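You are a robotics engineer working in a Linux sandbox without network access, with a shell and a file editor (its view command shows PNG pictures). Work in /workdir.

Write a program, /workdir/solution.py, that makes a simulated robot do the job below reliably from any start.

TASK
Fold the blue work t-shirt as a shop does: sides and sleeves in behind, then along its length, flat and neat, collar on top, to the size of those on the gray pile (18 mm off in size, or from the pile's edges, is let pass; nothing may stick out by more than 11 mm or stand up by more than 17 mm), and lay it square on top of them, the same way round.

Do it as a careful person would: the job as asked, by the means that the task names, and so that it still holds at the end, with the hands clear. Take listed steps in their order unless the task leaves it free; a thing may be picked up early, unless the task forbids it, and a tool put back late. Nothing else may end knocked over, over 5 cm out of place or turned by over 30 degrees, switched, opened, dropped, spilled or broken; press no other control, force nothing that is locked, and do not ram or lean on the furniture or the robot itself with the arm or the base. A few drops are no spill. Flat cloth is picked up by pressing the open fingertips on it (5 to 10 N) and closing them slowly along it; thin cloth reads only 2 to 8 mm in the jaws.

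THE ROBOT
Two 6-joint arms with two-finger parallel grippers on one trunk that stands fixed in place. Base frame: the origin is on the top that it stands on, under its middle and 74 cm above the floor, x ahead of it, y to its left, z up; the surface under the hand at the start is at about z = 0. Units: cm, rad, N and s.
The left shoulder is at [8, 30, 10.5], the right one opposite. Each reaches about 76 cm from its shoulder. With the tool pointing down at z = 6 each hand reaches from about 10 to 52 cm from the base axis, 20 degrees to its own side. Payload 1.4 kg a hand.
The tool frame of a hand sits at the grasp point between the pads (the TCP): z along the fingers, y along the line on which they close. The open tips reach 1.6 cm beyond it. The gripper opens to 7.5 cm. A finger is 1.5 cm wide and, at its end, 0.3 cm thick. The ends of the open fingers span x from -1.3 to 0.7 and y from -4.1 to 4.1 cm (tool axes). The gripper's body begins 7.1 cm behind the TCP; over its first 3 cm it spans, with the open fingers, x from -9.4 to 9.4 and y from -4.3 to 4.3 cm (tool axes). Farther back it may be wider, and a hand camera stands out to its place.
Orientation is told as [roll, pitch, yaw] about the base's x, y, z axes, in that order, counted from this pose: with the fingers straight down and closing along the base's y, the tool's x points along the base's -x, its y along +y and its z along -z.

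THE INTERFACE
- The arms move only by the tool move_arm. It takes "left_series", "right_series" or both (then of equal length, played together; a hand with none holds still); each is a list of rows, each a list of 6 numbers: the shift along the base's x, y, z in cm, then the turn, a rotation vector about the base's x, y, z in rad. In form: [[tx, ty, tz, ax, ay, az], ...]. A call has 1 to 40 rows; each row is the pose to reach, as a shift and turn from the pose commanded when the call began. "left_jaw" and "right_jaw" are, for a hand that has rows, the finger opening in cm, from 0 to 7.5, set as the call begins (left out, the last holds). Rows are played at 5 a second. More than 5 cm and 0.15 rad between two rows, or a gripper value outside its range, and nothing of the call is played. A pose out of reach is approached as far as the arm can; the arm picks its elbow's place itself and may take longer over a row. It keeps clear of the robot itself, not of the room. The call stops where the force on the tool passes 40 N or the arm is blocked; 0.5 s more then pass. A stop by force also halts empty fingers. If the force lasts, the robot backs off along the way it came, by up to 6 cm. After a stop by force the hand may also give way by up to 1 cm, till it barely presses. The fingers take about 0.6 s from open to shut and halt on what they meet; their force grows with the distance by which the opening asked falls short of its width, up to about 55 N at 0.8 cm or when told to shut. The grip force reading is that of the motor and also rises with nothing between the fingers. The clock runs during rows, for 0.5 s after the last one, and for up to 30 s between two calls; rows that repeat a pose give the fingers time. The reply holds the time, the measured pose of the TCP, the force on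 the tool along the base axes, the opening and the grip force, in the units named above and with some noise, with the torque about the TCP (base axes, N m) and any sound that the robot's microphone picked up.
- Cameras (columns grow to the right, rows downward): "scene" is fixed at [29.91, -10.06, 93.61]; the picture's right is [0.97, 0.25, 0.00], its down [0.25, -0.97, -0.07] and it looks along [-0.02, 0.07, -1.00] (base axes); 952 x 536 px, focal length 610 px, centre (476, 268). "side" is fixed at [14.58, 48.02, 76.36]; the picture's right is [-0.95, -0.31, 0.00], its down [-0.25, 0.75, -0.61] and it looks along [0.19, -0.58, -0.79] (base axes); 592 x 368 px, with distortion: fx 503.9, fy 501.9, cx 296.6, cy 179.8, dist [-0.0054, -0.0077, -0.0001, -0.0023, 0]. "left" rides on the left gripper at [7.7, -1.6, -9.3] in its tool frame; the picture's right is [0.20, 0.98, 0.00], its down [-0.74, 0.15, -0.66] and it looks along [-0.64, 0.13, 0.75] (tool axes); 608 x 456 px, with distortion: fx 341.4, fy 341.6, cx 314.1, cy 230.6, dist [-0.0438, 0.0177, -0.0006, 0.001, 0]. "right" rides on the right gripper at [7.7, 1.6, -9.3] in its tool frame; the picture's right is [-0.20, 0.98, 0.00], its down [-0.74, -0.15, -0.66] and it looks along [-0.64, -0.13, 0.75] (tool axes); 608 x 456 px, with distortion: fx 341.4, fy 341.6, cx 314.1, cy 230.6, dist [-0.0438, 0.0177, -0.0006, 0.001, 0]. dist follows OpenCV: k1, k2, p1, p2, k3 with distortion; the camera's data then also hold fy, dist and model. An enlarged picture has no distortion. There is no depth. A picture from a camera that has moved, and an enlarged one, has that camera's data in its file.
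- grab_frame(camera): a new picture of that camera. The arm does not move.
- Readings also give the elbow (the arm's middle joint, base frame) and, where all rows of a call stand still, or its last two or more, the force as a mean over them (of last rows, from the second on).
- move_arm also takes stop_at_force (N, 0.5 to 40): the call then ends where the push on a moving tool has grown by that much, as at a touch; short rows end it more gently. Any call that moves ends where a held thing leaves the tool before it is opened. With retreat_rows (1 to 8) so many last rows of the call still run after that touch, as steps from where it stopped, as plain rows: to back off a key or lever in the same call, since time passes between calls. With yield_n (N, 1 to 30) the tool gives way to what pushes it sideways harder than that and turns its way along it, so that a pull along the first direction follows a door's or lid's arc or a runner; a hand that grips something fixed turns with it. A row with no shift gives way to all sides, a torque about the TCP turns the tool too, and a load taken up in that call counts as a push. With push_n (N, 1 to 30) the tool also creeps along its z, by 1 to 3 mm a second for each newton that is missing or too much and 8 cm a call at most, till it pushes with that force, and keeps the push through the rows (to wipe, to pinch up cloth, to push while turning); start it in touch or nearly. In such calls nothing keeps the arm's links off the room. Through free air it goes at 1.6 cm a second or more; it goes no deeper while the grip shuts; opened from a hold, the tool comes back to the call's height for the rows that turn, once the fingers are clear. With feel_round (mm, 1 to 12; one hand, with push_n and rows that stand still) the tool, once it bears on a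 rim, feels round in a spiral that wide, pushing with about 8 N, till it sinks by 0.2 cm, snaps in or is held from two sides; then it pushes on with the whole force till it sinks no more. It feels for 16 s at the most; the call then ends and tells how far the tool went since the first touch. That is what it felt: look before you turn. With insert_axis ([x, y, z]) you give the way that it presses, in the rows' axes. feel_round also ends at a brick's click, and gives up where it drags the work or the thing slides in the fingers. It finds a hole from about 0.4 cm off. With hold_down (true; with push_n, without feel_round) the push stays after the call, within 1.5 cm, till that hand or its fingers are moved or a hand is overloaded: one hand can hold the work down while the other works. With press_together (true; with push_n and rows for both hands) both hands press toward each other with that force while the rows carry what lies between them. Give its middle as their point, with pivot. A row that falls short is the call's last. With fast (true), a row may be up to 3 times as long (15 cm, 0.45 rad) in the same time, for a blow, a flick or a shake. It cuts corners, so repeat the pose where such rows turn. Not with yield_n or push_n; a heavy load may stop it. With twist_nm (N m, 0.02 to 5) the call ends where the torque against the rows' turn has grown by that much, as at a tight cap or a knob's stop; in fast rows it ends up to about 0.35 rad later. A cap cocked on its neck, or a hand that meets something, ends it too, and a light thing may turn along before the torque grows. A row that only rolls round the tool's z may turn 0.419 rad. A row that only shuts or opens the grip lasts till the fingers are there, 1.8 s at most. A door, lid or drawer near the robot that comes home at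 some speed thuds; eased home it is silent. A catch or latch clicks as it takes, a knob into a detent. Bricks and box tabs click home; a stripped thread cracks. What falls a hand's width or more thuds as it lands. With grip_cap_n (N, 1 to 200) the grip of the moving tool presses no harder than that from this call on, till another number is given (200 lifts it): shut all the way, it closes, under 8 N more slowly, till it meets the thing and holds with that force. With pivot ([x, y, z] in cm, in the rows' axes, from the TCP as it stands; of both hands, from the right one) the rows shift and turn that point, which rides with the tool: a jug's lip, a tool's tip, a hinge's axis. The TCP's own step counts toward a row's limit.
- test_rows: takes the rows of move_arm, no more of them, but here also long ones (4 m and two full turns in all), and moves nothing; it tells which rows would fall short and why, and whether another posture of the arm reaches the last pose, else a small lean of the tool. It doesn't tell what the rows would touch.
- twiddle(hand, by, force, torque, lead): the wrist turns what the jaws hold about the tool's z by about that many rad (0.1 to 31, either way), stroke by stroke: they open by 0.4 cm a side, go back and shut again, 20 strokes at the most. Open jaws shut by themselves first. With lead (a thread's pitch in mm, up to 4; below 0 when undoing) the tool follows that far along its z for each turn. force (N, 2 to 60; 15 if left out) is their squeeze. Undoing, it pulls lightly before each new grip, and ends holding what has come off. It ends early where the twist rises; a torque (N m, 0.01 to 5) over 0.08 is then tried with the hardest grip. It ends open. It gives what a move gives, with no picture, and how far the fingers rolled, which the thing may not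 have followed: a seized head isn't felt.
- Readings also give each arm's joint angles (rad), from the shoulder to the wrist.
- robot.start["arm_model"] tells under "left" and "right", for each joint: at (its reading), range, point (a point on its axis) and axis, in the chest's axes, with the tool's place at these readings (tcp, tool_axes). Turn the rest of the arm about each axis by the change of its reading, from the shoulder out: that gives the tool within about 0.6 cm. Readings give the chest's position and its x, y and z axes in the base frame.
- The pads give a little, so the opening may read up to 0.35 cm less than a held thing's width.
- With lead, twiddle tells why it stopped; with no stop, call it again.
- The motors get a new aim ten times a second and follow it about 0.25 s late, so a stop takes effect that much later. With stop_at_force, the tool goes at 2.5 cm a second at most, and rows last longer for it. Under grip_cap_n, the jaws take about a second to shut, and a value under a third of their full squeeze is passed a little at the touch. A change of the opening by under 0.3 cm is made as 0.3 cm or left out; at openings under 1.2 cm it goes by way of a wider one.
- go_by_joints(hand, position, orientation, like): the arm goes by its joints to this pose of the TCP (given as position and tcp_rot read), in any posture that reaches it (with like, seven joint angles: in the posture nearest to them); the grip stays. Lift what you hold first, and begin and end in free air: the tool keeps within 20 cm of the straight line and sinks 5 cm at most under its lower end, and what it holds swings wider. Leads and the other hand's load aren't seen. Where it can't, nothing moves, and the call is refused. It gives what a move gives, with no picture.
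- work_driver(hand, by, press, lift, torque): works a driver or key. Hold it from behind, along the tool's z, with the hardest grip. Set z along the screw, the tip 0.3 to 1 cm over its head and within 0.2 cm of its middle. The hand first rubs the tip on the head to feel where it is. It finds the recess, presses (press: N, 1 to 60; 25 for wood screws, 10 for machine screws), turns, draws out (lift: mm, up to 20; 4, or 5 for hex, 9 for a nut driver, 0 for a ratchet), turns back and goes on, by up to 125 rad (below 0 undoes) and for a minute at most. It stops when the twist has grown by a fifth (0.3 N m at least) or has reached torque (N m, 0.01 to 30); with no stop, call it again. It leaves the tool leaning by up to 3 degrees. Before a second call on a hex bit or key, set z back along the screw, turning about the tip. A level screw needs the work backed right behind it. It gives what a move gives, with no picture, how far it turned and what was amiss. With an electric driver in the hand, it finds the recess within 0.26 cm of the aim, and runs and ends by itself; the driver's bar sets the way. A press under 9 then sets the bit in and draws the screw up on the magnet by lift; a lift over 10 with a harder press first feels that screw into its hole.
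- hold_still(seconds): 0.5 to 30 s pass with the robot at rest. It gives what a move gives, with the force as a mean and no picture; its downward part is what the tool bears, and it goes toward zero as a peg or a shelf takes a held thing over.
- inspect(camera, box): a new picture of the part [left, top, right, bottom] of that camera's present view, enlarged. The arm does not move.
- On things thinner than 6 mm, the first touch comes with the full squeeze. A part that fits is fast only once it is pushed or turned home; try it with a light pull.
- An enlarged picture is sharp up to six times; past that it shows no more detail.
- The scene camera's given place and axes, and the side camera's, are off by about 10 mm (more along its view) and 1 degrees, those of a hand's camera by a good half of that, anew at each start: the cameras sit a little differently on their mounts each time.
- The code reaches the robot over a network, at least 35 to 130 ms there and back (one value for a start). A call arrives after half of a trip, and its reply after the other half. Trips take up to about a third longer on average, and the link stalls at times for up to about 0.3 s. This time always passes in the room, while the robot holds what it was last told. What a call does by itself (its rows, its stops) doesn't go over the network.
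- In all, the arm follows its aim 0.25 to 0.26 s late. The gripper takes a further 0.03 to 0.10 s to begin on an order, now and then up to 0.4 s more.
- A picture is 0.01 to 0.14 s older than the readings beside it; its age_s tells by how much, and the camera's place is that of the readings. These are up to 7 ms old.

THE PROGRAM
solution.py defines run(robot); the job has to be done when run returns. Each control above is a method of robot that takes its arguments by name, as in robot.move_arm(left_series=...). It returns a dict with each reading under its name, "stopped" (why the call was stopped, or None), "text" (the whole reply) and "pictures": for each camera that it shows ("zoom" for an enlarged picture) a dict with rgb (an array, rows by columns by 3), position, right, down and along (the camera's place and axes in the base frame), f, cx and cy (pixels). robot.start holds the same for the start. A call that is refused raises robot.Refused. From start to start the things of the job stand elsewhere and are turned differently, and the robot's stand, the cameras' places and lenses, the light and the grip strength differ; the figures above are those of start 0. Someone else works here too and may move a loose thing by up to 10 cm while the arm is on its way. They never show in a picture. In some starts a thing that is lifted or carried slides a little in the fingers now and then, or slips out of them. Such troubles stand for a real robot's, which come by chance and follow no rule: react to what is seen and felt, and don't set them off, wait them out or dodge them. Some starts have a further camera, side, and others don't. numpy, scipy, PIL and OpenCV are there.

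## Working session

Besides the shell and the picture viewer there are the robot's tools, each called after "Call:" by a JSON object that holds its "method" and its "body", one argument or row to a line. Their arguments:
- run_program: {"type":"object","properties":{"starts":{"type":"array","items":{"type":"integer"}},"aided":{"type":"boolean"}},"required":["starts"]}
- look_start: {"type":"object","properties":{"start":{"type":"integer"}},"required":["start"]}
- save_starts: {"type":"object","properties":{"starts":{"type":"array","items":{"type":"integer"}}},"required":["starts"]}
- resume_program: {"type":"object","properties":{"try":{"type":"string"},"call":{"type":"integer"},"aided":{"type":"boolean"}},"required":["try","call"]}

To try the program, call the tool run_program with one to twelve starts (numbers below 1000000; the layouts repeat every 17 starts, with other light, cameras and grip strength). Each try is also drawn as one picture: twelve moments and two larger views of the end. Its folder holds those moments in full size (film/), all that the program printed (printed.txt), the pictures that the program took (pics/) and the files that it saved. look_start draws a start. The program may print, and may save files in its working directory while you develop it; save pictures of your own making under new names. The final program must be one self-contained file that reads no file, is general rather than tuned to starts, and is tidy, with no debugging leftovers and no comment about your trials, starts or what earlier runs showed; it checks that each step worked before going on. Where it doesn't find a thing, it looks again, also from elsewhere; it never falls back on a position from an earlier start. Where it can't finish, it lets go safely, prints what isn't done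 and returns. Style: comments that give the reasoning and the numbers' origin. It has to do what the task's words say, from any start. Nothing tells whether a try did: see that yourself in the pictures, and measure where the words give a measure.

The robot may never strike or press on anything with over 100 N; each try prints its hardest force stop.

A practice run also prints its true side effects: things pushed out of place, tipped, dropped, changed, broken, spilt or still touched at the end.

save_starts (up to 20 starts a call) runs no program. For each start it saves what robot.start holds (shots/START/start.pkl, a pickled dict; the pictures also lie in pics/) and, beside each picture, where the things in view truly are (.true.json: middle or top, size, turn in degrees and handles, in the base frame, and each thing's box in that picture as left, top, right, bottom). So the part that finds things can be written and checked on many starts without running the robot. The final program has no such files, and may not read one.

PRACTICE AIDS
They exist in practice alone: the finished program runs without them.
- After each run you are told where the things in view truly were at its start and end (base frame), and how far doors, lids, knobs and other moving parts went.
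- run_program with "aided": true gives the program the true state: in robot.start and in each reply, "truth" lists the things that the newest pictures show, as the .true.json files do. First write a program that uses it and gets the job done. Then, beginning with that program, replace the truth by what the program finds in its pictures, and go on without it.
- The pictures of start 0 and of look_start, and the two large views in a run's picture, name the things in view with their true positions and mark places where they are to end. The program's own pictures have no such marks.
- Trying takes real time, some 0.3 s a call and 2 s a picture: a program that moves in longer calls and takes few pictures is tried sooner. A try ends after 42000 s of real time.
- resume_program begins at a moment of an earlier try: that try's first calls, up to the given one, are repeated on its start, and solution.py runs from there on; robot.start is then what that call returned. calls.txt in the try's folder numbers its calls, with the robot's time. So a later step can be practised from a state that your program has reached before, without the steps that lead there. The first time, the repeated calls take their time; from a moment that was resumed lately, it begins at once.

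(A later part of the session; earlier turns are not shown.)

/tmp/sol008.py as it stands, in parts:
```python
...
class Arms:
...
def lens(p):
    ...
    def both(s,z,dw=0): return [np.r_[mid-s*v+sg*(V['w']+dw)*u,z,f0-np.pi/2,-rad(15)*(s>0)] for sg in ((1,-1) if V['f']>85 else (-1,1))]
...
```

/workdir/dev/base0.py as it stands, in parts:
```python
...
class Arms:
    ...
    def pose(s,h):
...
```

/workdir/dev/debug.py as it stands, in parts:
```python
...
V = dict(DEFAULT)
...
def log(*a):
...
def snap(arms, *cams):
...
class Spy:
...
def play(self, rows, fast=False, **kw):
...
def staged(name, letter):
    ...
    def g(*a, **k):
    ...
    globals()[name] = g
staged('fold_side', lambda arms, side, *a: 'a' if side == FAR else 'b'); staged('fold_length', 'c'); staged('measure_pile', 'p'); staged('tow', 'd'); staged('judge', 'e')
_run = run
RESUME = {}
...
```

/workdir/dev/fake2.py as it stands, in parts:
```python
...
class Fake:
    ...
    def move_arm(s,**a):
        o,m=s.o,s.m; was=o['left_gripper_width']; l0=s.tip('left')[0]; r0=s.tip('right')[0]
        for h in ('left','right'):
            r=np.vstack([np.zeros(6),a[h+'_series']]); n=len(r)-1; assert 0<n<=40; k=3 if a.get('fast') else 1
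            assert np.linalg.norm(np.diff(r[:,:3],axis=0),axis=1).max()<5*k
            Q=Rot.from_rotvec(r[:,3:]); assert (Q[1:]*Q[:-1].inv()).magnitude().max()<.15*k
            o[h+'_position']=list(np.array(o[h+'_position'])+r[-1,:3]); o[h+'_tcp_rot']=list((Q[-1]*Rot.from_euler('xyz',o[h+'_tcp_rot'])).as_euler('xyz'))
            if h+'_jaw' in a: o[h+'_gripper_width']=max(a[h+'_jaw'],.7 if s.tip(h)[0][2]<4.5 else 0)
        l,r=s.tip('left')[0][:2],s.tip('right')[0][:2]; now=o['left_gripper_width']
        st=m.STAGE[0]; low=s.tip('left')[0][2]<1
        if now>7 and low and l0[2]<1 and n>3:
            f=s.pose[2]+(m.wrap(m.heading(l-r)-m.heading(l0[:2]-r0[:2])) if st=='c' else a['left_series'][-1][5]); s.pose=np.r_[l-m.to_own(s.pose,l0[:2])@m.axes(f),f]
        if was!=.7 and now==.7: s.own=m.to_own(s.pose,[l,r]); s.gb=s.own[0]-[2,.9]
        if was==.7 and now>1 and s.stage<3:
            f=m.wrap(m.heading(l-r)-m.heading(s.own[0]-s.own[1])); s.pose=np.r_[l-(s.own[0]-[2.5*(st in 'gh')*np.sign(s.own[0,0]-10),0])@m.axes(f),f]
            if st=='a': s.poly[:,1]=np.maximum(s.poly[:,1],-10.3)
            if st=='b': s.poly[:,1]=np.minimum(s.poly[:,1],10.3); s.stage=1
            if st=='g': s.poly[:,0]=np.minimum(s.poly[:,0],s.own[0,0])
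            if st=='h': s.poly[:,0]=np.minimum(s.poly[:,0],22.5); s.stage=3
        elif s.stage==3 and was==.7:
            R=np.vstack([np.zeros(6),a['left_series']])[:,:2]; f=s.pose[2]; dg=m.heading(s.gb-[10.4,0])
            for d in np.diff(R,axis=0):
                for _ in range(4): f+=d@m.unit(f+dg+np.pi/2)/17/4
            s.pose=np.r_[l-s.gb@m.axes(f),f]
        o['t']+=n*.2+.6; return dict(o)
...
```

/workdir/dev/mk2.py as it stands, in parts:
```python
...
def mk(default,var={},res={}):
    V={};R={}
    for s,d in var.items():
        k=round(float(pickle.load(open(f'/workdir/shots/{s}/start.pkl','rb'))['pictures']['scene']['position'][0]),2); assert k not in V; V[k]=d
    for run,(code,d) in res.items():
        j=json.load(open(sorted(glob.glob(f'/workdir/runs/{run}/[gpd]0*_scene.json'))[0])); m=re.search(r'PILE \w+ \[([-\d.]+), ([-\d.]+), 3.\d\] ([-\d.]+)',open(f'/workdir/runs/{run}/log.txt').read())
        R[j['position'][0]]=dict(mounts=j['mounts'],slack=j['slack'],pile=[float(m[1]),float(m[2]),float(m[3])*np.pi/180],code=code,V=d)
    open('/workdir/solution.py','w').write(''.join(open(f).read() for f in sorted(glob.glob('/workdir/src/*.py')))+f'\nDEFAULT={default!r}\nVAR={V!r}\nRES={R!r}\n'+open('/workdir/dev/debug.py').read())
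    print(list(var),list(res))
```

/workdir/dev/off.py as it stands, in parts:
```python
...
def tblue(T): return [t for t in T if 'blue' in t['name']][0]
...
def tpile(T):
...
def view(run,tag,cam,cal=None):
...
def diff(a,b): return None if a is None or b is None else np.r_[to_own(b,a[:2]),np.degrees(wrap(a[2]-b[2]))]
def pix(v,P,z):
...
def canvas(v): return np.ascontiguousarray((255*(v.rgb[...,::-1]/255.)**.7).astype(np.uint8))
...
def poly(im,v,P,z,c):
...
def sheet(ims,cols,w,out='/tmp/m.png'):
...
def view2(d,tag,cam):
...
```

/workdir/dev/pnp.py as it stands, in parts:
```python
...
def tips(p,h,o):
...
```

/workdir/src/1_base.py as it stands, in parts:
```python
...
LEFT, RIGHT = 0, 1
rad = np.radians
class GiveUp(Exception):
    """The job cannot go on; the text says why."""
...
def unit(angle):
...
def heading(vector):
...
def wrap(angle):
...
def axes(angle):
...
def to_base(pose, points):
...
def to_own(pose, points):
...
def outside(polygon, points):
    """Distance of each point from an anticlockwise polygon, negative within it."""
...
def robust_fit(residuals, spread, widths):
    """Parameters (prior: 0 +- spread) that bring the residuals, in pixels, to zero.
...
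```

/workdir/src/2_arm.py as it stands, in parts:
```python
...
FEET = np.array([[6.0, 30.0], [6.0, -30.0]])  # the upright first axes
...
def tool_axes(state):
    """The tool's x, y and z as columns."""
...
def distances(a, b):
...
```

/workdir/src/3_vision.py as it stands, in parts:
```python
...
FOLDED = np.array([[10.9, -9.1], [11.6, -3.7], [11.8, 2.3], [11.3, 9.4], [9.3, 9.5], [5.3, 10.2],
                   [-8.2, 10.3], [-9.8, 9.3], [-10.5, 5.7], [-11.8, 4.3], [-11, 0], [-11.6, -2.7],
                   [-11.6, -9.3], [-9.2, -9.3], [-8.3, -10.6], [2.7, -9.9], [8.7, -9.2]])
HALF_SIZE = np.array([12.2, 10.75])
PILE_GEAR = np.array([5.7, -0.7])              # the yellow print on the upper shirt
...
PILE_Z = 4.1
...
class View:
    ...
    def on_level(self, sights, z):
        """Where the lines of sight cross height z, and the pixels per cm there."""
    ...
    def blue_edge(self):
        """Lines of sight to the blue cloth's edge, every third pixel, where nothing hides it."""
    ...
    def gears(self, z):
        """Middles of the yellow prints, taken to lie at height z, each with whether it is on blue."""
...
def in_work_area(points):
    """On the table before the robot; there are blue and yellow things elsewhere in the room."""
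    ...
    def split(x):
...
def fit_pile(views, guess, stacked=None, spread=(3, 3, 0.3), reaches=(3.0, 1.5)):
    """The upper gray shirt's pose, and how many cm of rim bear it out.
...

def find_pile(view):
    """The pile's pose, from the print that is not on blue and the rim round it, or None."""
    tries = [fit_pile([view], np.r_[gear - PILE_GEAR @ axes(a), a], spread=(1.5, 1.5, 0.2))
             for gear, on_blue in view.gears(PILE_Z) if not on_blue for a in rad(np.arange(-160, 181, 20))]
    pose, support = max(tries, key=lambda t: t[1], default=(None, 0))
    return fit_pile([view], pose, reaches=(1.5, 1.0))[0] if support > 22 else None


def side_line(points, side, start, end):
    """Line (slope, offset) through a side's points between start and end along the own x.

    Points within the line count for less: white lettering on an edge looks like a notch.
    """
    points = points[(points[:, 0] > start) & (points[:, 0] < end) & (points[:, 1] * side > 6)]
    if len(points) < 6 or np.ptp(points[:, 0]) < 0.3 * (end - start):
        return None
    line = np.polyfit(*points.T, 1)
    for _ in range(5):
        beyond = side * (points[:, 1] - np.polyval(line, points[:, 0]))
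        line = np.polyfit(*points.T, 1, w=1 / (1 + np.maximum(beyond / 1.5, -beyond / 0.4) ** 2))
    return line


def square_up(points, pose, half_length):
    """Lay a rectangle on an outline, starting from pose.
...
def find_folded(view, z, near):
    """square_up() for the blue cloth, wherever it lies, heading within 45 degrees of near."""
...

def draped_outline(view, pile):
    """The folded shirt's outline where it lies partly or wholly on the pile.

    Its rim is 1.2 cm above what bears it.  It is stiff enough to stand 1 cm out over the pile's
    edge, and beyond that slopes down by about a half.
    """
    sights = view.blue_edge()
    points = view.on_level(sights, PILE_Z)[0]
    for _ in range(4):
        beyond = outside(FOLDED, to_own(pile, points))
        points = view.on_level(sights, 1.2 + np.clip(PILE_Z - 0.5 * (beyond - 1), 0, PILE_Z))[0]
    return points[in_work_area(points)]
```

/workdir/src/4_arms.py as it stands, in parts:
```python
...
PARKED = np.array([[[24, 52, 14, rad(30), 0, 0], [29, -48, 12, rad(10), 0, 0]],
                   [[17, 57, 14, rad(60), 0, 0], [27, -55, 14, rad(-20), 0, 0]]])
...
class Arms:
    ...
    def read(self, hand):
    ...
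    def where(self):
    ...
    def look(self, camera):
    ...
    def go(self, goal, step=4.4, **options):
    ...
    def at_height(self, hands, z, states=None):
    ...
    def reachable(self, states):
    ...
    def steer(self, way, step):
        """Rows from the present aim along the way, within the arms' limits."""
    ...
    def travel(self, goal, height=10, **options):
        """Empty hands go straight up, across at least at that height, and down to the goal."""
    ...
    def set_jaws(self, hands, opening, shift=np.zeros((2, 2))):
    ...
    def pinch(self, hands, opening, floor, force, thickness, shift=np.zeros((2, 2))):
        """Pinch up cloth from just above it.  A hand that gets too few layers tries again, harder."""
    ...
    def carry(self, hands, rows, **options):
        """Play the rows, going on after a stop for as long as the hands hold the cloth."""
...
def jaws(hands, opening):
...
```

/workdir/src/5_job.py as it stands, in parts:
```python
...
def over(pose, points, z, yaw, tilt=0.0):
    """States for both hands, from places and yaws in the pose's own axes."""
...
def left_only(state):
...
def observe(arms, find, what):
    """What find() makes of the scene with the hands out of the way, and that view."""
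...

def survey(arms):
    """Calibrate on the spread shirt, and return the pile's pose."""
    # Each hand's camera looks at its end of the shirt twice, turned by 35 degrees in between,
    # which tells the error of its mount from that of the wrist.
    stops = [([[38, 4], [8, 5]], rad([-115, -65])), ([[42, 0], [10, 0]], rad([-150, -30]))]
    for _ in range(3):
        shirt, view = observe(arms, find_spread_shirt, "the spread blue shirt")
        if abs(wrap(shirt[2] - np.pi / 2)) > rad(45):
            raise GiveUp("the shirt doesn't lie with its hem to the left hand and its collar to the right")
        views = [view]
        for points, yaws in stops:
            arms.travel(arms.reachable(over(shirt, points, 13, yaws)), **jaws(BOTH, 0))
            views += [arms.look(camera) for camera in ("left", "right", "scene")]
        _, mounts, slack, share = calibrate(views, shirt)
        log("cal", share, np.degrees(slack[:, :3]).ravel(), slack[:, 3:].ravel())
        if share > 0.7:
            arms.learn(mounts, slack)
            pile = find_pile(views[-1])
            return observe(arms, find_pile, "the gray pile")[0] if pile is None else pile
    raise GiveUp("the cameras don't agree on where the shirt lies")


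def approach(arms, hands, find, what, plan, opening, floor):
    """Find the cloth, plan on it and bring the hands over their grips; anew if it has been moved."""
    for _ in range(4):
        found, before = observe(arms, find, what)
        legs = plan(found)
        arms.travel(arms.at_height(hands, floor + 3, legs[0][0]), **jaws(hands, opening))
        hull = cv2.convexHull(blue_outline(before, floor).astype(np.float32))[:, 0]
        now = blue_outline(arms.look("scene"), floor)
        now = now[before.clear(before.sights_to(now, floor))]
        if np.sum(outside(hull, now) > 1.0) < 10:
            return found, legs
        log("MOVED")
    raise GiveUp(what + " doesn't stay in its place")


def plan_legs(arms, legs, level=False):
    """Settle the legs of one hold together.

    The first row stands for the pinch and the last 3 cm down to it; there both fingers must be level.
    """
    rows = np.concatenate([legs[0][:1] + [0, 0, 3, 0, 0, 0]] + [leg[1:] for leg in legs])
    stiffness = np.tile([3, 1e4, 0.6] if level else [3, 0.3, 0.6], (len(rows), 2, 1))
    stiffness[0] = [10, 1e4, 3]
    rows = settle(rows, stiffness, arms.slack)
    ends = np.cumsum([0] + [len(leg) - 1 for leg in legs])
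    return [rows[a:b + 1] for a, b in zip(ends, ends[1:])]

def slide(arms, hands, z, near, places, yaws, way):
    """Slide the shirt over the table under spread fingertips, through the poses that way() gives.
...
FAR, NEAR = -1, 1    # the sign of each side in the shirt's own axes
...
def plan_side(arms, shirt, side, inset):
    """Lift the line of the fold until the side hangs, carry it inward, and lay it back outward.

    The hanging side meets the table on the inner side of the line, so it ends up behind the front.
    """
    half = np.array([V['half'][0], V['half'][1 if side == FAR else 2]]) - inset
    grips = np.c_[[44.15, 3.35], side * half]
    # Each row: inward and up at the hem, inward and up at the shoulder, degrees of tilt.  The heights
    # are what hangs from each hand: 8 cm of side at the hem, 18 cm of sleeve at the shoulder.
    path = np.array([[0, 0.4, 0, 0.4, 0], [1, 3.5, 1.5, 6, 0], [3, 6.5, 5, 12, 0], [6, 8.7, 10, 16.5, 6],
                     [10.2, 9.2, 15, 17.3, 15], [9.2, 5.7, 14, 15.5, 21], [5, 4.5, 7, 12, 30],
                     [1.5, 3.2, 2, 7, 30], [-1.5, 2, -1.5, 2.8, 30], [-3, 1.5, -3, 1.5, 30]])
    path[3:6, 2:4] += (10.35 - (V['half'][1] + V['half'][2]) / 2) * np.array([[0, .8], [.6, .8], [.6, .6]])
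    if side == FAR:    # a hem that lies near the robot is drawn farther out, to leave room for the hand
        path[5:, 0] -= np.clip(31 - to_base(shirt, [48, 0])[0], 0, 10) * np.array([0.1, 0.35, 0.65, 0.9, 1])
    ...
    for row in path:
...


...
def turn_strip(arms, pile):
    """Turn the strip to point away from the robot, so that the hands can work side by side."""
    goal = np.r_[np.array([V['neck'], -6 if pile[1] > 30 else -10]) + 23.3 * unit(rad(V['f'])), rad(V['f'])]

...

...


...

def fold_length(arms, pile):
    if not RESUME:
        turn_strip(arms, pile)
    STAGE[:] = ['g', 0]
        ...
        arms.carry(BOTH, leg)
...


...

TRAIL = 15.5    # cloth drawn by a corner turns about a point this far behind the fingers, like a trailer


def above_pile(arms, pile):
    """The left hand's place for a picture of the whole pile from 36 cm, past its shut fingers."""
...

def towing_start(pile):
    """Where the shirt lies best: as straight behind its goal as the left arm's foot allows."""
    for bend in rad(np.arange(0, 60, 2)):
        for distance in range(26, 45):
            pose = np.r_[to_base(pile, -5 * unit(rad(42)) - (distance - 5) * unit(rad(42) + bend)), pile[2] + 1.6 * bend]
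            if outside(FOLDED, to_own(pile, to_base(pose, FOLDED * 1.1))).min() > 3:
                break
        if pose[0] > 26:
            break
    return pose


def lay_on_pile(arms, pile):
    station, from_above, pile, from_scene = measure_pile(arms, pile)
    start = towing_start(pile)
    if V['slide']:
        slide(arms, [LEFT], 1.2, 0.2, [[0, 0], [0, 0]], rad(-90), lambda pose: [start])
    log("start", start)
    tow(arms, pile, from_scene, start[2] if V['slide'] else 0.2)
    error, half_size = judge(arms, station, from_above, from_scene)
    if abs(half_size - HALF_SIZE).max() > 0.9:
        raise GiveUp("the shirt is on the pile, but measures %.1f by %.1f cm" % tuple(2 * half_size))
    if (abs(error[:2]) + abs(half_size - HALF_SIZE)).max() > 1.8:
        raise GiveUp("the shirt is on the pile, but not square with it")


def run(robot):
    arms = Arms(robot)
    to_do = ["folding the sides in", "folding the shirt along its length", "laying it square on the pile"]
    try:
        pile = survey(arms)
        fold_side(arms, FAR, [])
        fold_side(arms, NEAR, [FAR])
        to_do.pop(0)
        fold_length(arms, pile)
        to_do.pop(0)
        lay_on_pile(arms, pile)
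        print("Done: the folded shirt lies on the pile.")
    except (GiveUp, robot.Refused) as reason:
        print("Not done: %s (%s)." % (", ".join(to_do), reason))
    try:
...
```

View /tmp/m.png

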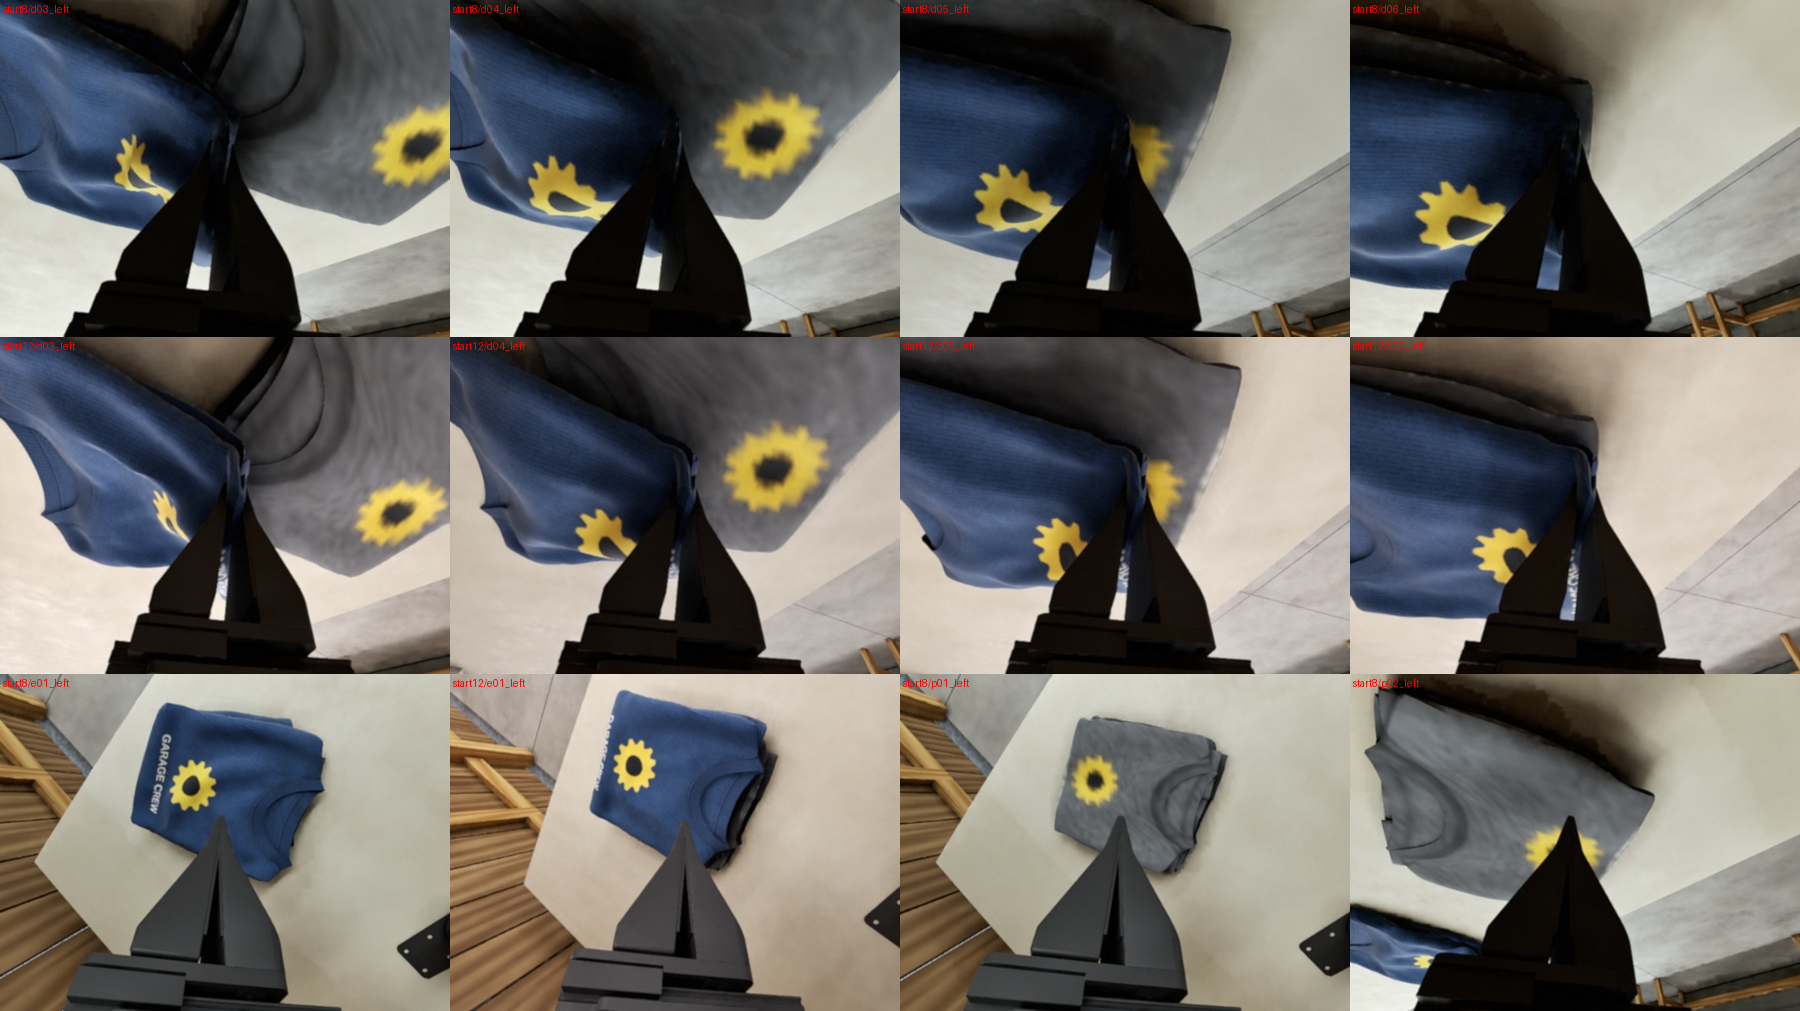

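```bash
cd /workdir; cp -r src old/src018; python3 - <<'E'
import re
p='src/3_vision.py'; s=open(p).read()
a=s.index('def draped_outline'); 
s=s[:a]+'''def draped_outline(view, pile, middle, fingers=np.zeros(3)):
    """The outline of the folded shirt, which lies round middle: on the table, the pile or both.

    It is stiff enough to stand 1 cm out over the pile's edge.  Beyond that, and from the fingers
    that hold it up, it slopes down by about a half.  The camera sees its lowest layer on the near
    side and its highest on the far side; either way that is the height which puts the rim inmost.
    """
    sights = view.blue_edge()
    points = view.on_level(sights, PILE_Z)[0]
    for _ in range(4):
        under = np.clip(PILE_Z - 0.5 * (outside(FOLDED, to_own(pile, points)) - 1), 0, PILE_Z)
        under = np.maximum(under, fingers[2] - 0.5 * np.linalg.norm(points - fingers[:2], axis=1))
        low, high = (view.on_level(sights, under + layer)[0] for layer in (0.5, 1.9))
        points = np.where(distances(low, middle[None]) < distances(high, middle[None]), low, high)
    return points[in_work_area(points)]


def as_polygon(points):
    """An outline round the origin as an anticlockwise polygon, with a corner every 6 degrees."""
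    sectors = np.floor(heading(points) / rad(6))
    return np.array([np.median(points[sectors == sector], axis=0) for sector in np.unique(sectors)])


'''
open(p,'w').write(s)
E
cat > /tmp/t1.py <<'E'
exec(open('/workdir/dev/off.py').read())
ims=[]
for n in (7,8,12,4,2):
    r=f'012_start{n}'; L=open(f'/workdir/runs/{r}/log.txt').read()
    v=view2(r,'d01','scene'); tp=tpile(v.truth); pile=fit_pile([v],tp,reaches=(3,1.5,1))[0]
    near=float(re.search(r'package \[.*?\] ([-\d.]+)',L)[1]); pose,(l,rr,fr),hl=find_folded(v,1.2,rad(near))
    shape=as_polygon(to_own(pose,draped_outline(v,pile,pose[:2]))); held=np.array([hl-1.4,np.polyval(l,hl-2)-1.8])
    neck=to_own(pose,tblue(v.truth)['neck'][:2])
    ex=[float(x) for x in re.findall(r'DRAG \d+ expected ([-\d.]+)',L)]
    for tag,e in zip(('d03','d04','d05','d06','e02'),ex+[0]):
        v=view2(r,tag,'scene'); f=v.tips[0] if tag!='e02' else np.zeros(3)
        th=pile[2]+rad(e); g=np.r_[f[:2]-(held-[2,.9])@axes(th),th] if tag!='e02' else pile
        P=draped_outline(v,pile,g[:2],f); P=P[np.linalg.norm(P-f[:2],axis=1)>9]
        ch,left=robust_fit(lambda x: outside(shape,to_own(g+x,P)),[2,2,.2],(3,2,1.5,1,.7,.7)); q=g+ch
        print(n,tag,'pose in pile',diff(q,pile),'grip own',to_own(q,f[:2])-held,len(P),np.mean(abs(left)<.7).round(2),'neck err',to_own(pile,to_base(q,neck))-to_own(tp,tblue(v.truth)['neck'][:2]))
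        im=canvas(v); S=v.blue_edge(); 
        for s_ in S: cv2.circle(im,tuple(np.int32((v.lens@s_)[:2]+.5)),1,(0,0,255),-1)
        c=np.int32(pix(v,q[:2],4)[0]); im=np.pad(im,((150,150),(0,0),(0,0)))[c[1]+20:c[1]+280,c[0]-130:c[0]+130]
        d=np.full((260,260,3),255,np.uint8); T=lambda P:np.int32(np.c_[130+8*P[:,0],130-8*P[:,1]]); cv2.polylines(d,[T(shape)],True,(0,160,0))
        for p_ in T(to_own(q,P)): cv2.circle(d,tuple(p_),1,(0,0,255),-1)
        ims.append(np.hstack([im,d]))
sheet(ims[:20],5,390)
E
timeout 200 python3 /tmp/t1.py
```

```text
7 d03 pose in pile [-14.11 -14.44  18.56] grip own [-3.22 -0.22] 139 0.93 neck err [ 0.06 -0.15]
7 d04 pose in pile [-9.59 -6.6  13.87] grip own [-2.54  0.74] 147 0.84 neck err [-0.11 -0.43]
7 d05 pose in pile [-3.27 -2.33 -3.47] grip own [-2.8   0.86] 125 0.63 neck err [-1.75  0.25]
7 d06 pose in pile [-0.12 -0.19 -1.5 ] grip own [-1.41  1.21] 119 0.83 neck err [-0.76 -0.58]
7 e02 pose in pile [-0.09 -0.26 -2.1 ] grip own [-66.3  -33.98] 212 0.91 neck err [-0.73 -0.52]
8 d03 pose in pile [-16.   -12.62  14.26] grip own [-2.92 -0.54] 143 0.85 neck err [-0.37  0.25]
8 d04 pose in pile [-9.77 -7.3   5.63] grip own [-2.19 -0.48] 150 0.65 neck err [-0.7  -0.51]
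8 d05 pose in pile [-2.91 -3.43 -0.6 ] grip own [-2.11  0.21] 156 0.63 neck err [-1.74 -0.59]
8 d06 pose in pile [ 0.05 -1.29 -2.28] grip own [-1.07  1.3 ] 152 0.86 neck err [-0.54 -0.42]
8 e02 pose in pile [ 0.4  -1.06 -1.04] grip own [-70.76 -22.36] 211 0.74 neck err [-0.27 -0.54]
12 d03 pose in pile [-14.2  -13.03  23.18] grip own [-3.22 -1.33] 145 0.94 neck err [0.01 0.65]
12 d04 pose in pile [-9.56 -7.75  1.82] grip own [-2.17 -0.78] 133 0.59 neck err [-0.07  0.08]
12 d05 pose in pile [-3.67 -4.03  0.71] grip own [-1.18 -0.84] 112 0.82 neck err [-0.35 -0.06]
12 d06 pose in pile [ 0.54 -1.56 -0.09] grip own [-0.74  0.06] 114 0.68 neck err [ 0.4  -1.07]
12 e02 pose in pile [ 0.47 -1.47 -3.42] grip own [-60.39 -36.84] 213 0.72 neck err [ 0.32 -0.41]
4 d03 pose in pile [-10.66 -16.41  36.95] grip own [-2.72 -0.46] 168 0.62 neck err [0.76 0.13]
4 d04 pose in pile [-8.75 -7.17 26.78] grip own [-1.26 -1.48] 167 0.56 neck err [ 0.9  -2.03]
4 d05 pose in pile [-4.22 -3.07  2.99] grip own [ 0.21 -0.22] 119 0.55 neck err [-2.36 -0.86]
4 d06 pose in pile [-0.8  -1.27  3.17] grip own [-0.07  0.75] 117 0.68 neck err [-0.09 -1.26]
4 e02 pose in pile [-0.65 -1.38  0.18] grip own [-53.29 -49.72] 208 0.54 neck err [ 0.02 -0.95]
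2 d03 pose in pile [-13.93 -14.95   1.56] grip own [-1.67 -0.26] 91 0.87 neck err [0.13 0.8 ]
2 d04 pose in pile [-7.67 -9.59  2.86] grip own [-0.67  0.21] 92 0.91 neck err [-0.06  0.82]
2 d05 pose in pile [-3.29 -5.15  3.3 ] grip own [0.32 0.86] 102 0.79 neck err [0.35 0.74]
2 d06 pose in pile [ 1.32 -1.59  5.87] grip own [0.26 1.06] 107 0.6 neck err [ 1.09 -0.03]
2 e02 pose in pile [-0.06 -1.88 -0.89] grip own [-60.79 -39.04] 130 0.55 neck err [-0.47  0.6 ]
```

View /tmp/m.png

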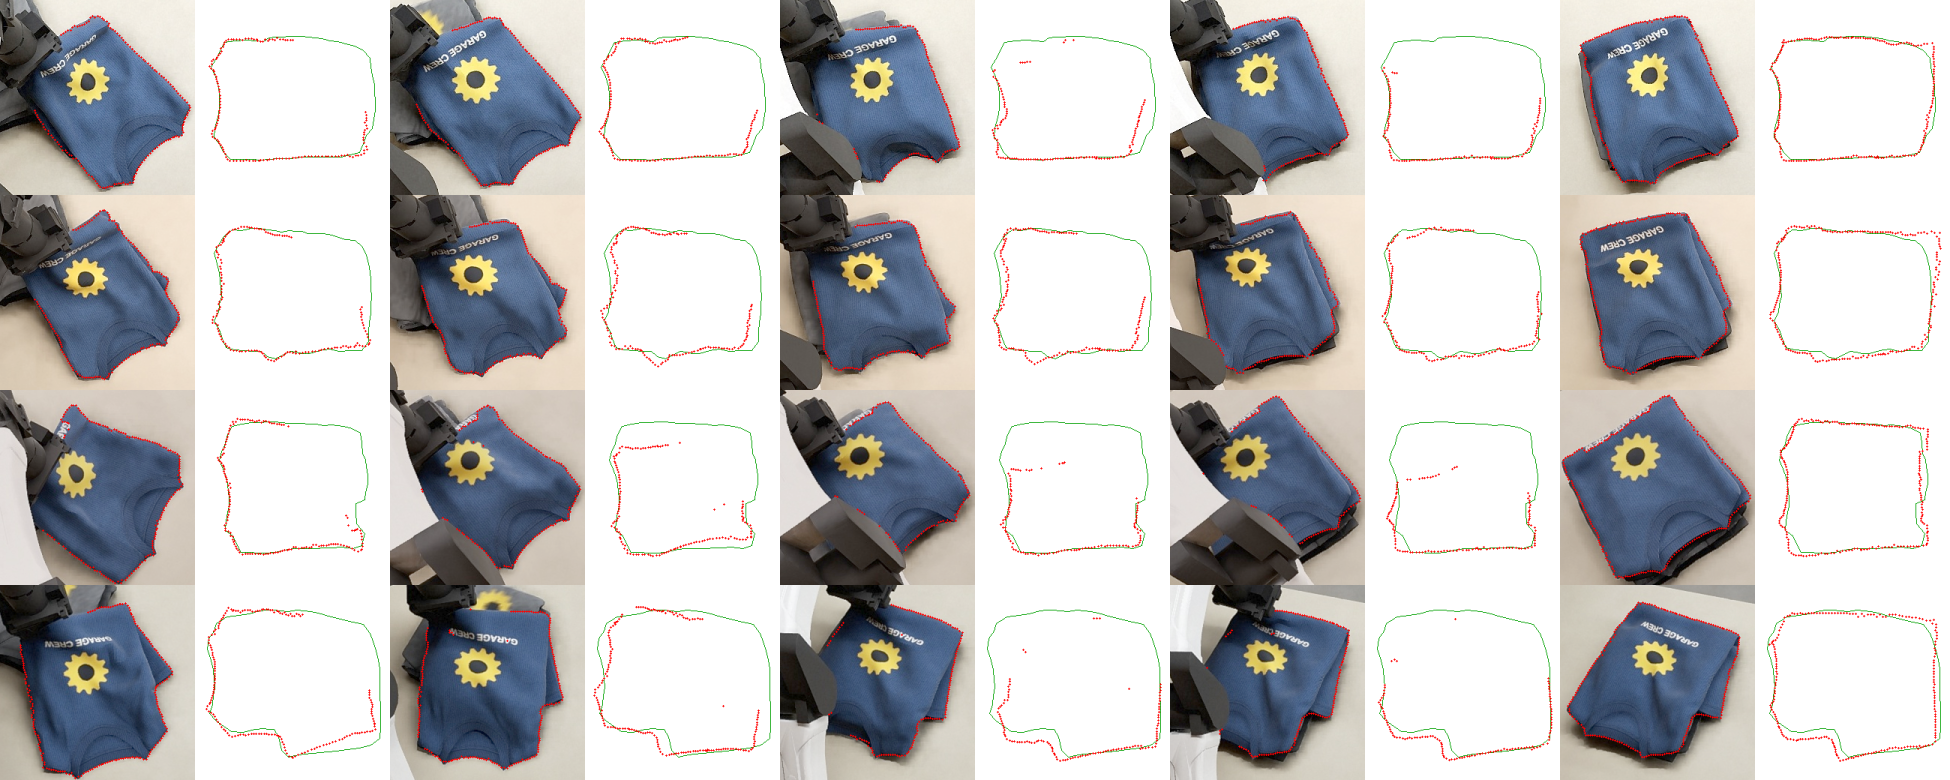

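```bash
cd /workdir; python3 - <<'E'
p='src/5_job.py'; s=open(p).read()
s=s.replace("""    if side == FAR:    # a hem""","""    path[3:7, :2] += (9.6 - V['half'][0]) * np.array([[0, 1], [1, 1], [1, .9], [.6, .5]])
    if side == FAR:    # a hem""")
s=s.replace("""            pile = find_pile(views[-1])
            return observe(arms, find_pile, "the gray pile")[0] if pile is None else pile
    raise GiveUp("the cameras don't agree on where the shirt lies")
""","""            return
    raise GiveUp("the cameras don't agree on where the shirt lies")


def above(arms, pose):
    \"\"\"The left hand's place for a picture of a whole folded shirt from 36 cm, past its shut fingers.\"\"\"
    states = left_only([0, 0, 0, pose[2] + rad(95), rad(-20), rad(-25)])
    for _ in range(4):
        states[LEFT, :3] = np.r_[pose[:2], 5] - tool_axes(states[LEFT]) @ [-8.8, 1.9, 22]
        states = arms.reachable(states)
    return states


def locate_pile(arms):
    \"\"\"The pile's pose in the scene picture.  If too little of it shows there, the left camera seeks it.\"\"\"
    arms.travel(arms.reachable(PARKED[1]), **jaws([LEFT], 0))
    scene = arms.look("scene")
    pile = find_pile(scene)
    for place in ([42, 40, 0], [45, 20, 0], [38, 55, 0], [30, 35, 0]):
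        if pile is None:
            arms.travel(above(arms, np.array(place)))
            rough = find_pile(arms.look("left"))
            pile = None if rough is None else pile_near(scene, rough)
            log("SEEK", rough, pile)
    if pile is None:
        raise GiveUp("the gray pile is not to be seen")
    log("pile", pile)
    return pile
""")
s=s.replace('''"""Calibrate on the spread shirt, and return the pile's pose."""''','''"""Calibrate cameras and hands on the spread shirt."""''')
s=s.replace("-6 if pile[1] > 30 else -10]","min(-6, pile[1] - 35.5)]")
a=s.index('def above_pile'); b=s.index('def run(robot)')
s=s[:a]+'''def towing_start(pile):
    """Where the shirt lies best: just clear of the pile, and as straight behind it as there is room."""
    to_go = np.arange(0, 50, 0.5)
    corners = 1.05 * HALF_SIZE * [[1, 1], [1, 0], [1, -1], [-1, -1], [-1, 0], [-1, 1], [0, 1]]
    for turn in rad(np.arange(0, 75, 2)):
        angles = pile[2] + DIAGONAL + turn * np.minimum(to_go / V['bend'], 1)
        middles = pile[:2] + 3 * (unit(angles) - unit(angles[0])) - 0.5 * np.cumsum(unit(angles), 0)
        for pose in np.c_[middles, angles - DIAGONAL][to_go > 20]:
            rim = to_base(pose, corners)
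            room = outside(FOLDED, to_own(pile, rim))
            if room[0] > 5 and room.min() > 3 and outside(FOLDED, to_own(pose, to_base(pile, FOLDED))).min() > 4:
                break    # the fingers need the more room at the left corner of the fold
        if (np.linalg.norm(pose[:2] - FEET[LEFT]) > 22.5 and np.linalg.norm(rim, axis=1).min() > 9
                and outside(FOOT_PLATE, rim).min() > 2):
            break
    return pose


def towing_way(start, angle, end, goal_angle):
    """Places and directions for the trailer's turning point: straight on, then a bend into the goal.

    A swerve makes up for what the way would miss by; the shorter the way, the gentler it has to be.
    """
    length = np.linalg.norm(end - start) + 1e-6
    to_go = np.linspace(length, 0, 25)
    plain = goal_angle + wrap(angle - goal_angle) * np.minimum(to_go / min(V['bend'], length), 1)
    swerve = np.minimum(1, np.minimum((length - to_go) / min(3, length / 4), 3 * to_go / length))
    angles = plain + np.outer(np.linspace(-1, 1, 81), swerve) * rad(4 + 1.5 * length) * (length > 2)
    ways = np.cumsum(unit(angles), 1) - unit(angles[:, :1])
    best = abs(wrap(heading(ways[:, -1]) - heading(end - start))).argmin()
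    chord = ways[best, -1]
    return start + ways[best] * max((end - start) @ chord, 0.01) / (chord @ chord), angles[best]


def track(arms, pile, shape, held, angle, offset):
    """The held shirt's heading, and the way from the fingers to where their grip would lie if flat.

    shape is the shirt's outline and held the grip, both in its own axes.  The offset is along and
    across the pull: along it the lift shortens the cloth, across it only the camera's error counts.
    """
    fingers = arms.where()[LEFT, :3]

    def pose(x):
        grip = fingers[:2] + (offset + x[:2]) @ axes(angle + x[2] + heading(held))
        return np.r_[grip - held @ axes(angle + x[2]), angle + x[2]]

    points = draped_outline(arms.look("scene"), pile, pose(np.zeros(3))[:2], fingers)
    points = points[np.linalg.norm(points - fingers[:2], axis=1) > 9]
    change, left = robust_fit(lambda x: outside(shape, to_own(pose(x), points)), [2, 0.4, 0.15], (3, 2, 1.5, 1, 0.7, 0.7))
    log("DRAG expected", np.degrees(angle - pile[2]).round(1), "seen", np.degrees(pose(change)[2] - pile[2]).round(1),
        "middle", to_own(pile, pose(change)[:2]), "offset", offset + change[:2], len(left), np.sum(abs(left) < 0.7))
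    snap(arms, "left")
    return pose(change), offset + change[:2]


def tow(arms, pile, near):
    """Take the folded shirt by the left corner of its fold and draw it up onto the pile.

    Lifted, it would fall open; drawn, it keeps its shape.  Shirt and pile are compared in the same
    camera, so that its errors cancel.
    """
    # The fingers close along the shirt if the wrist can roll that far at the end.
    yaw = max(-np.pi / 2, heading(to_base(pile, [9, 8]) - FEET[LEFT]) - rad(110) - pile[2])

    def find(view):
        found = find_folded(view, 1.2, near)
        if found is not None:
            pose, (side, other, front), half_length = found
            corner = np.array([np.polyval(front, 9), np.polyval(side, half_length - 2)])
            log("package", pose[:2], np.degrees(pose[2]), 2 * half_length, np.polyval(side - other, [3 - half_length, half_length]))
            return pose, corner - V['corner'], as_polygon(to_own(pose, draped_outline(view, pile, pose[:2])))

    def plan(found):
        return plan_legs(arms, [np.array([left_only(over(*found[:2], z, yaw)[LEFT]) for z in (1, 4)])])

    (pose, grip, shape), _ = approach(arms, [LEFT], find, "the folded shirt", plan, 6, 1.0)
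    if not 20 < np.ptp(shape[:, 0]) < 32:
        raise GiveUp("the fold along the length didn't hold")
    arms.pinch([LEFT], 6, 1.0, 7, 0.5)
    held = grip + [-1.0, 0.6]    # the pinch gathers that much cloth
    diagonal, offset = heading(held), np.array([2.5, 0.0])
    axle = held - TRAIL * unit(diagonal)
    yaw = arms.aim[LEFT, 3] - pose[2]
    arms.play(arms.steer([left_only(np.r_[arms.where()[LEFT, :2] + 1.5 * unit(pose[2] + diagonal), 7, arms.aim[LEFT, 3:]])], 2.2))
    pose, offset = track(arms, pile, shape, held, pose[2], offset)
    for rest in (18, 11.5, 7, 3.5, 0, 0, 0):
        points, angles = towing_way(to_base(pose, axle), pose[2] + diagonal, to_base(pile, axle + V['bias']), pile[2] + diagonal)
        to_go = np.linalg.norm(points - points[-1], axis=1)
        if to_go[0] < rest + 1.5 if rest else to_go[0] < 0.35 and abs(wrap(pose[2] - pile[2])) < rad(1.5):
            continue
        way = np.zeros((len(points), 6))
        way[:, :2] = arms.aim[LEFT, :2] + points + TRAIL * unit(angles) - to_base(pose, held)
        way[:, 2], way[:, 3] = np.interp(to_go, [3, 12], [V['zl'], V['zd']]), angles - diagonal + yaw
        way = [*way[to_go > rest][1:], [np.interp(-rest, -to_go, column) for column in way.T]]
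        if not arms.carry([LEFT], arms.steer([left_only(state) for state in way], V['vt'])):
            raise GiveUp("the shirt slipped out of the fingers on its way to the pile")
        pose, offset = track(arms, pile, shape, held, way[-1][3] - yaw, offset)
    arms.go(arms.at_height([LEFT], 5.8))
    arms.set_jaws([LEFT], 5)


def judge(arms, station, from_above, from_scene):
    """The shirt's pose in the pile's axes, and its half size along them."""
    arms.travel(station, 13)
    arms.set_jaws([LEFT], 0)
    top = to_own(from_above, draped_outline(arms.look("left"), from_above, from_above[:2]))
    arms.travel(arms.reachable(PARKED[1]), 13)
    scene = to_own(from_scene, draped_outline(arms.look("scene"), from_scene, from_scene[:2]))
    snap(arms, "side")
    result = None
    for name, points in (("both", np.vstack([top, scene])), ("above", top), ("scene", scene)):
        found = square_up(points, np.zeros(3), HALF_SIZE[0]) if len(points) > 40 else None
        if found is not None:
            low, high = np.percentile(points, [0.5, 99.5], axis=0)
            log("JUDGE", name, (low + high) / 2, np.degrees(found[0][2]).round(1), "size", high - low)
            result = np.r_[(low + high) / 2, found[0][2]], (high - low) / 2
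    if result is None:
        raise GiveUp("the shirt is not on the pile")
    return result


def lay_on_pile(arms):
    pile = locate_pile(arms)
    station = above(arms, pile)
    arms.travel(station)
    from_above = find_pile(arms.look("left"))
    from_above = pile if from_above is None else from_above
    start = towing_start(pile)
    log("start", start)
    slide(arms, [LEFT], 1.2, 0.2, [[0, 0], [0, 0]], rad(-90), lambda pose: [start])
    tow(arms, pile, start[2])
    error, half_size = judge(arms, station, from_above, pile)
    if abs(half_size - HALF_SIZE).max() > 0.9:
        raise GiveUp("the shirt is on the pile, but measures %.1f by %.1f cm" % tuple(2 * half_size))
    if (abs(error[:2]) + abs(half_size - HALF_SIZE)).max() > 1.8:
        raise GiveUp("the shirt is on the pile, but not square with it")


'''+s[b:]
s=s.replace("        pile = survey(arms)\n","        survey(arms)\n").replace("fold_length(arms, pile)\n        to_do","fold_length(arms)\n        to_do").replace("lay_on_pile(arms, pile)\n","lay_on_pile(arms)\n")
s=s.replace("def fold_length(arms, pile):\n    if not RESUME:\n        turn_strip(arms, pile)","def fold_length(arms):\n    if not RESUME:\n        turn_strip(arms, locate_pile(arms))")
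s=s.replace("like a trailer\n","like a trailer\nDIAGONAL = rad(43)    # from the folded shirt's middle to the left corner of its fold\nFOOT_PLATE = np.array([[2.5, 20], [9.7, 20], [9.7, 40], [2.5, 40]])    # of the left arm\n")
open(p,'w').write(s)
p='src/3_vision.py'; s=open(p).read()
a=s.index('def find_pile'); b=s.index('def side_line')
s=s[:a]+'''def best_pile(view, guesses, enough):
    """The pile's pose that most rim bears out, starting from the guesses; None if not enough does."""
    tries = [fit_pile([view], guess, spread=(1.5, 1.5, 0.2)) for guess in guesses]
    tries = [fit_pile([view], pose, reaches=(2.0, 1.5, 1.0)) for pose, _ in sorted(tries, key=lambda t: t[1])[-4:]]
    pose, support = max(tries, key=lambda t: t[1], default=(None, 0))
    return pose if support > enough else None


def find_pile(view):
    """The pile's pose, from the print that is not on blue and the rim round it, or None."""
    return best_pile(view, [np.r_[gear - PILE_GEAR @ axes(a), a] for gear, on_blue in view.gears(PILE_Z)
                            if not on_blue for a in rad(np.arange(-160, 181, 20))], 35)


def pile_near(view, rough):
    """The pile's pose within about 3 cm of a rough one, or None; a side and a corner are enough."""
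    return best_pile(view, rough + [[0, 0, 0], [2, 0, 0], [-2, 0, 0], [0, 2, 0], [0, -2, 0]], 15)


'''+s[b:]
open(p,'w').write(s)
p='dev/debug.py'; s=open(p).read(); s=s.replace("staged('measure_pile', 'p')","staged('lay_on_pile', 'p')"); open(p,'w').write(s)
p='dev/fake2.py'; s=open(p).read()
s=s.replace("""            if st=='g': s.poly[:,0]=np.minimum(s.poly[:,0],s.own[0,0])
            if st=='h':""","            if st=='g':").replace("s.gb=s.own[0]-[2,.9]","s.gb=s.own[0]+[-1,.6]").replace("[2.5*(st in 'gh')*np.sign(s.own[0,0]-10),0]","[2.5*(st=='g'),0]"); open(p,'w').write(s)
E
cat > /tmp/mk.py <<'E'
import sys; sys.path.insert(0,'/workdir/dev'); from mk2 import mk
def path(l,h=24,t=-15,t2=-25):
    m=max(l,22); return [[0,.5,0,0,l],[-2,6,0,0,l],[-7,12.5,0,0,l],[-13,18,0,t/2,m],[-17,h,0,t,m],[-14,h-.5,0,t,m],[-8,20,0,t,m],[0,11.5,0,(t+t2)/2,l],[6,5,0,t2,l],[8,3,.2,t2,l],[10,2.2,.3,t2,l]]
D=dict(half=(8.8,9.5,9.8),f=10,neck=12,inset=2.2,open1=6,at=0.3,path=path(14),k=6,v1=2.8,v2=2.6,press=8,thick=.3,pause=1,corner=(1.4,1.8),zd=8.5,zl=6.5,force=6,bend=14,bias=(0,-.1),vt=2.2)
mk(D,{1:dict(zd=11),4:dict(zd=11),9:dict(bend=7),14:dict(bend=7,zd=11),8:dict(zd=11,zl=7.5),6:dict(zd=11)})
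E
python3 /tmp/mk.py; cat > /tmp/t2.py <<'E'
exec(open('/workdir/dev/off.py').read())
for r in sorted(glob.glob('/workdir/runs/01[12]_start*')):
    v=view2(r,sorted(glob.glob(r+'/p03_scene.json')+glob.glob(r+'/s0[45]_scene.json')+glob.glob(r+'/z01_scene.json'))[0].split('/')[-1][:3],'scene'); tp=tpile(v.truth); t=time.time(); p=find_pile(v); t=time.time()-t
    print(v.name,diff(p,tp),round(t,1),None if p is None else fit_pile([v],p,reaches=(1,))[1].round(),*[diff(pile_near(v,tp+d),tp) for d in ([2,2,.08],[-2.5,1,-.08],[1,-3,.05])])
E
timeout 500 python3 /tmp/t2.py
```

```text
[1, 4, 9, 14, 8, 6] []
start0 p03 None 0.9 None [0.04 1.13 2.23] [-0.86  0.85  0.34] [-0.18  1.06  2.36]
start1 p03 [-0.75  1.22  0.26] 0.9 66.0 [-0.22  1.23  0.59] [-0.86  1.22 -0.02] [-0.37  1.21  0.69]
start10 p03 [ 0.93  0.22 -2.42] 0.9 63.0 [ 0.94  0.22 -2.01] [ 0.86  0.18 -2.41] [ 1.09  0.2  -1.8 ]
start12 z01 [-0.82 -0.45 -0.74] 1.0 66.0 [-0.1  -0.48  0.04] [-0.91 -0.48 -0.29] [-0.89 -0.49 -0.23]
start14 p03 None 1.0 None [-0.58  0.73  5.46] [-0.95  0.09  1.86] [-0.28  0.27  2.75]
start2 z01 None 1.0 None [-0.67 -0.11  3.29] [-1.39 -0.57 -0.51] [-0.41 -0.55  0.01]
start3 p03 [-0.43  0.3   0.3 ] 1.1 59.0 [ 0.01  0.33 -0.02] [-0.62  0.34 -0.41] [ 0.02  0.32 -0.1 ]
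start4 z01 [-1.99 -0.28  0.69] 1.1 57.0 [-1.52  0.5   4.88] [-2.06 -0.29  0.26] [-1.19 -0.29  0.78]
start5 z01 None 1.0 None [-0.05  0.15 -0.43] [-0.16  0.14 -0.55] [ 0.16  0.16 -0.67]
start7 z01 [-0.49  0.04 -0.77] 1.2 65.0 [ 0.17  0.02 -0.45] [-0.62  0.03 -0.85] [-0.62  0.01 -0.61]
start8 p03 [-0.06 -0.38  0.68] 1.1 67.0 [ 0.05 -0.39  0.81] [-0.45 -0.37 -0.09] [-0.39 -0.39  0.19]
start9 p03 None 1.2 None [0.59 0.37 0.1 ] [-0.2   0.41 -0.12] [0.4  0.33 0.24]
start0 p03 [-0.95  1.05  1.1 ] 1.1 36.0 [-0.31  1.43  4.1 ] [-0.93  1.07  1.65] [-0.35  1.08  2.16]
start1 p03 [-0.7   1.27  0.15] 1.1 68.0 [-0.27  1.27  0.8 ] [-0.8   1.27  0.04] [-0.3   1.25  0.76]
start10 p03 [ 0.86  0.15 -2.36] 1.1 64.0 [ 0.84  0.15 -1.9 ] [ 0.78  0.11 -2.32] [ 1.    0.13 -1.8 ]
start12 p03 [-0.99 -0.53 -0.23] 1.1 64.0 [-0.31 -0.52 -0.04] [-1.16 -0.53 -0.29] [-1.1  -0.53 -0.32]
start14 s04 None 1.0 None [-0.58  0.83  5.43] [-1.    0.31  2.49] [-0.27  0.32  2.44]
start2 p03 None 1.0 None [-0.78  0.03  3.36] [-1.5  -0.53 -0.48] [-0.51 -0.51  0.02]
start3 p03 [-0.3   0.51  0.42] 1.0 66.0 [ 0.16  0.55 -0.22] [-0.4   0.58 -0.53] [ 0.15  0.55 -0.23]
start4 p03 [-2.17 -0.21 -0.14] 0.9 60.0 [-1.58  0.56  5.12] [-2.15 -0.26  0.39] [-1.27 -0.25  0.97]
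start5 p03 None 0.9 None [-0.1   0.11 -0.44] [-0.18  0.1  -0.64] [ 0.16  0.13 -0.75]
start7 p03 [-0.53  0.05 -0.73] 1.0 65.0 [ 0.13  0.03 -0.41] [-0.65  0.04 -0.81] [-0.65  0.01 -0.54]
start8 p03 [-0.08 -0.48  0.58] 1.0 68.0 [ 0.05 -0.46  0.85] [-0.46 -0.45 -0.25] [-0.05 -0.48  0.56]
start9 p03 None 1.0 None [0.35 1.35 5.35] [-0.13  0.37 -0.29] [0.48 0.23 0.24]
```

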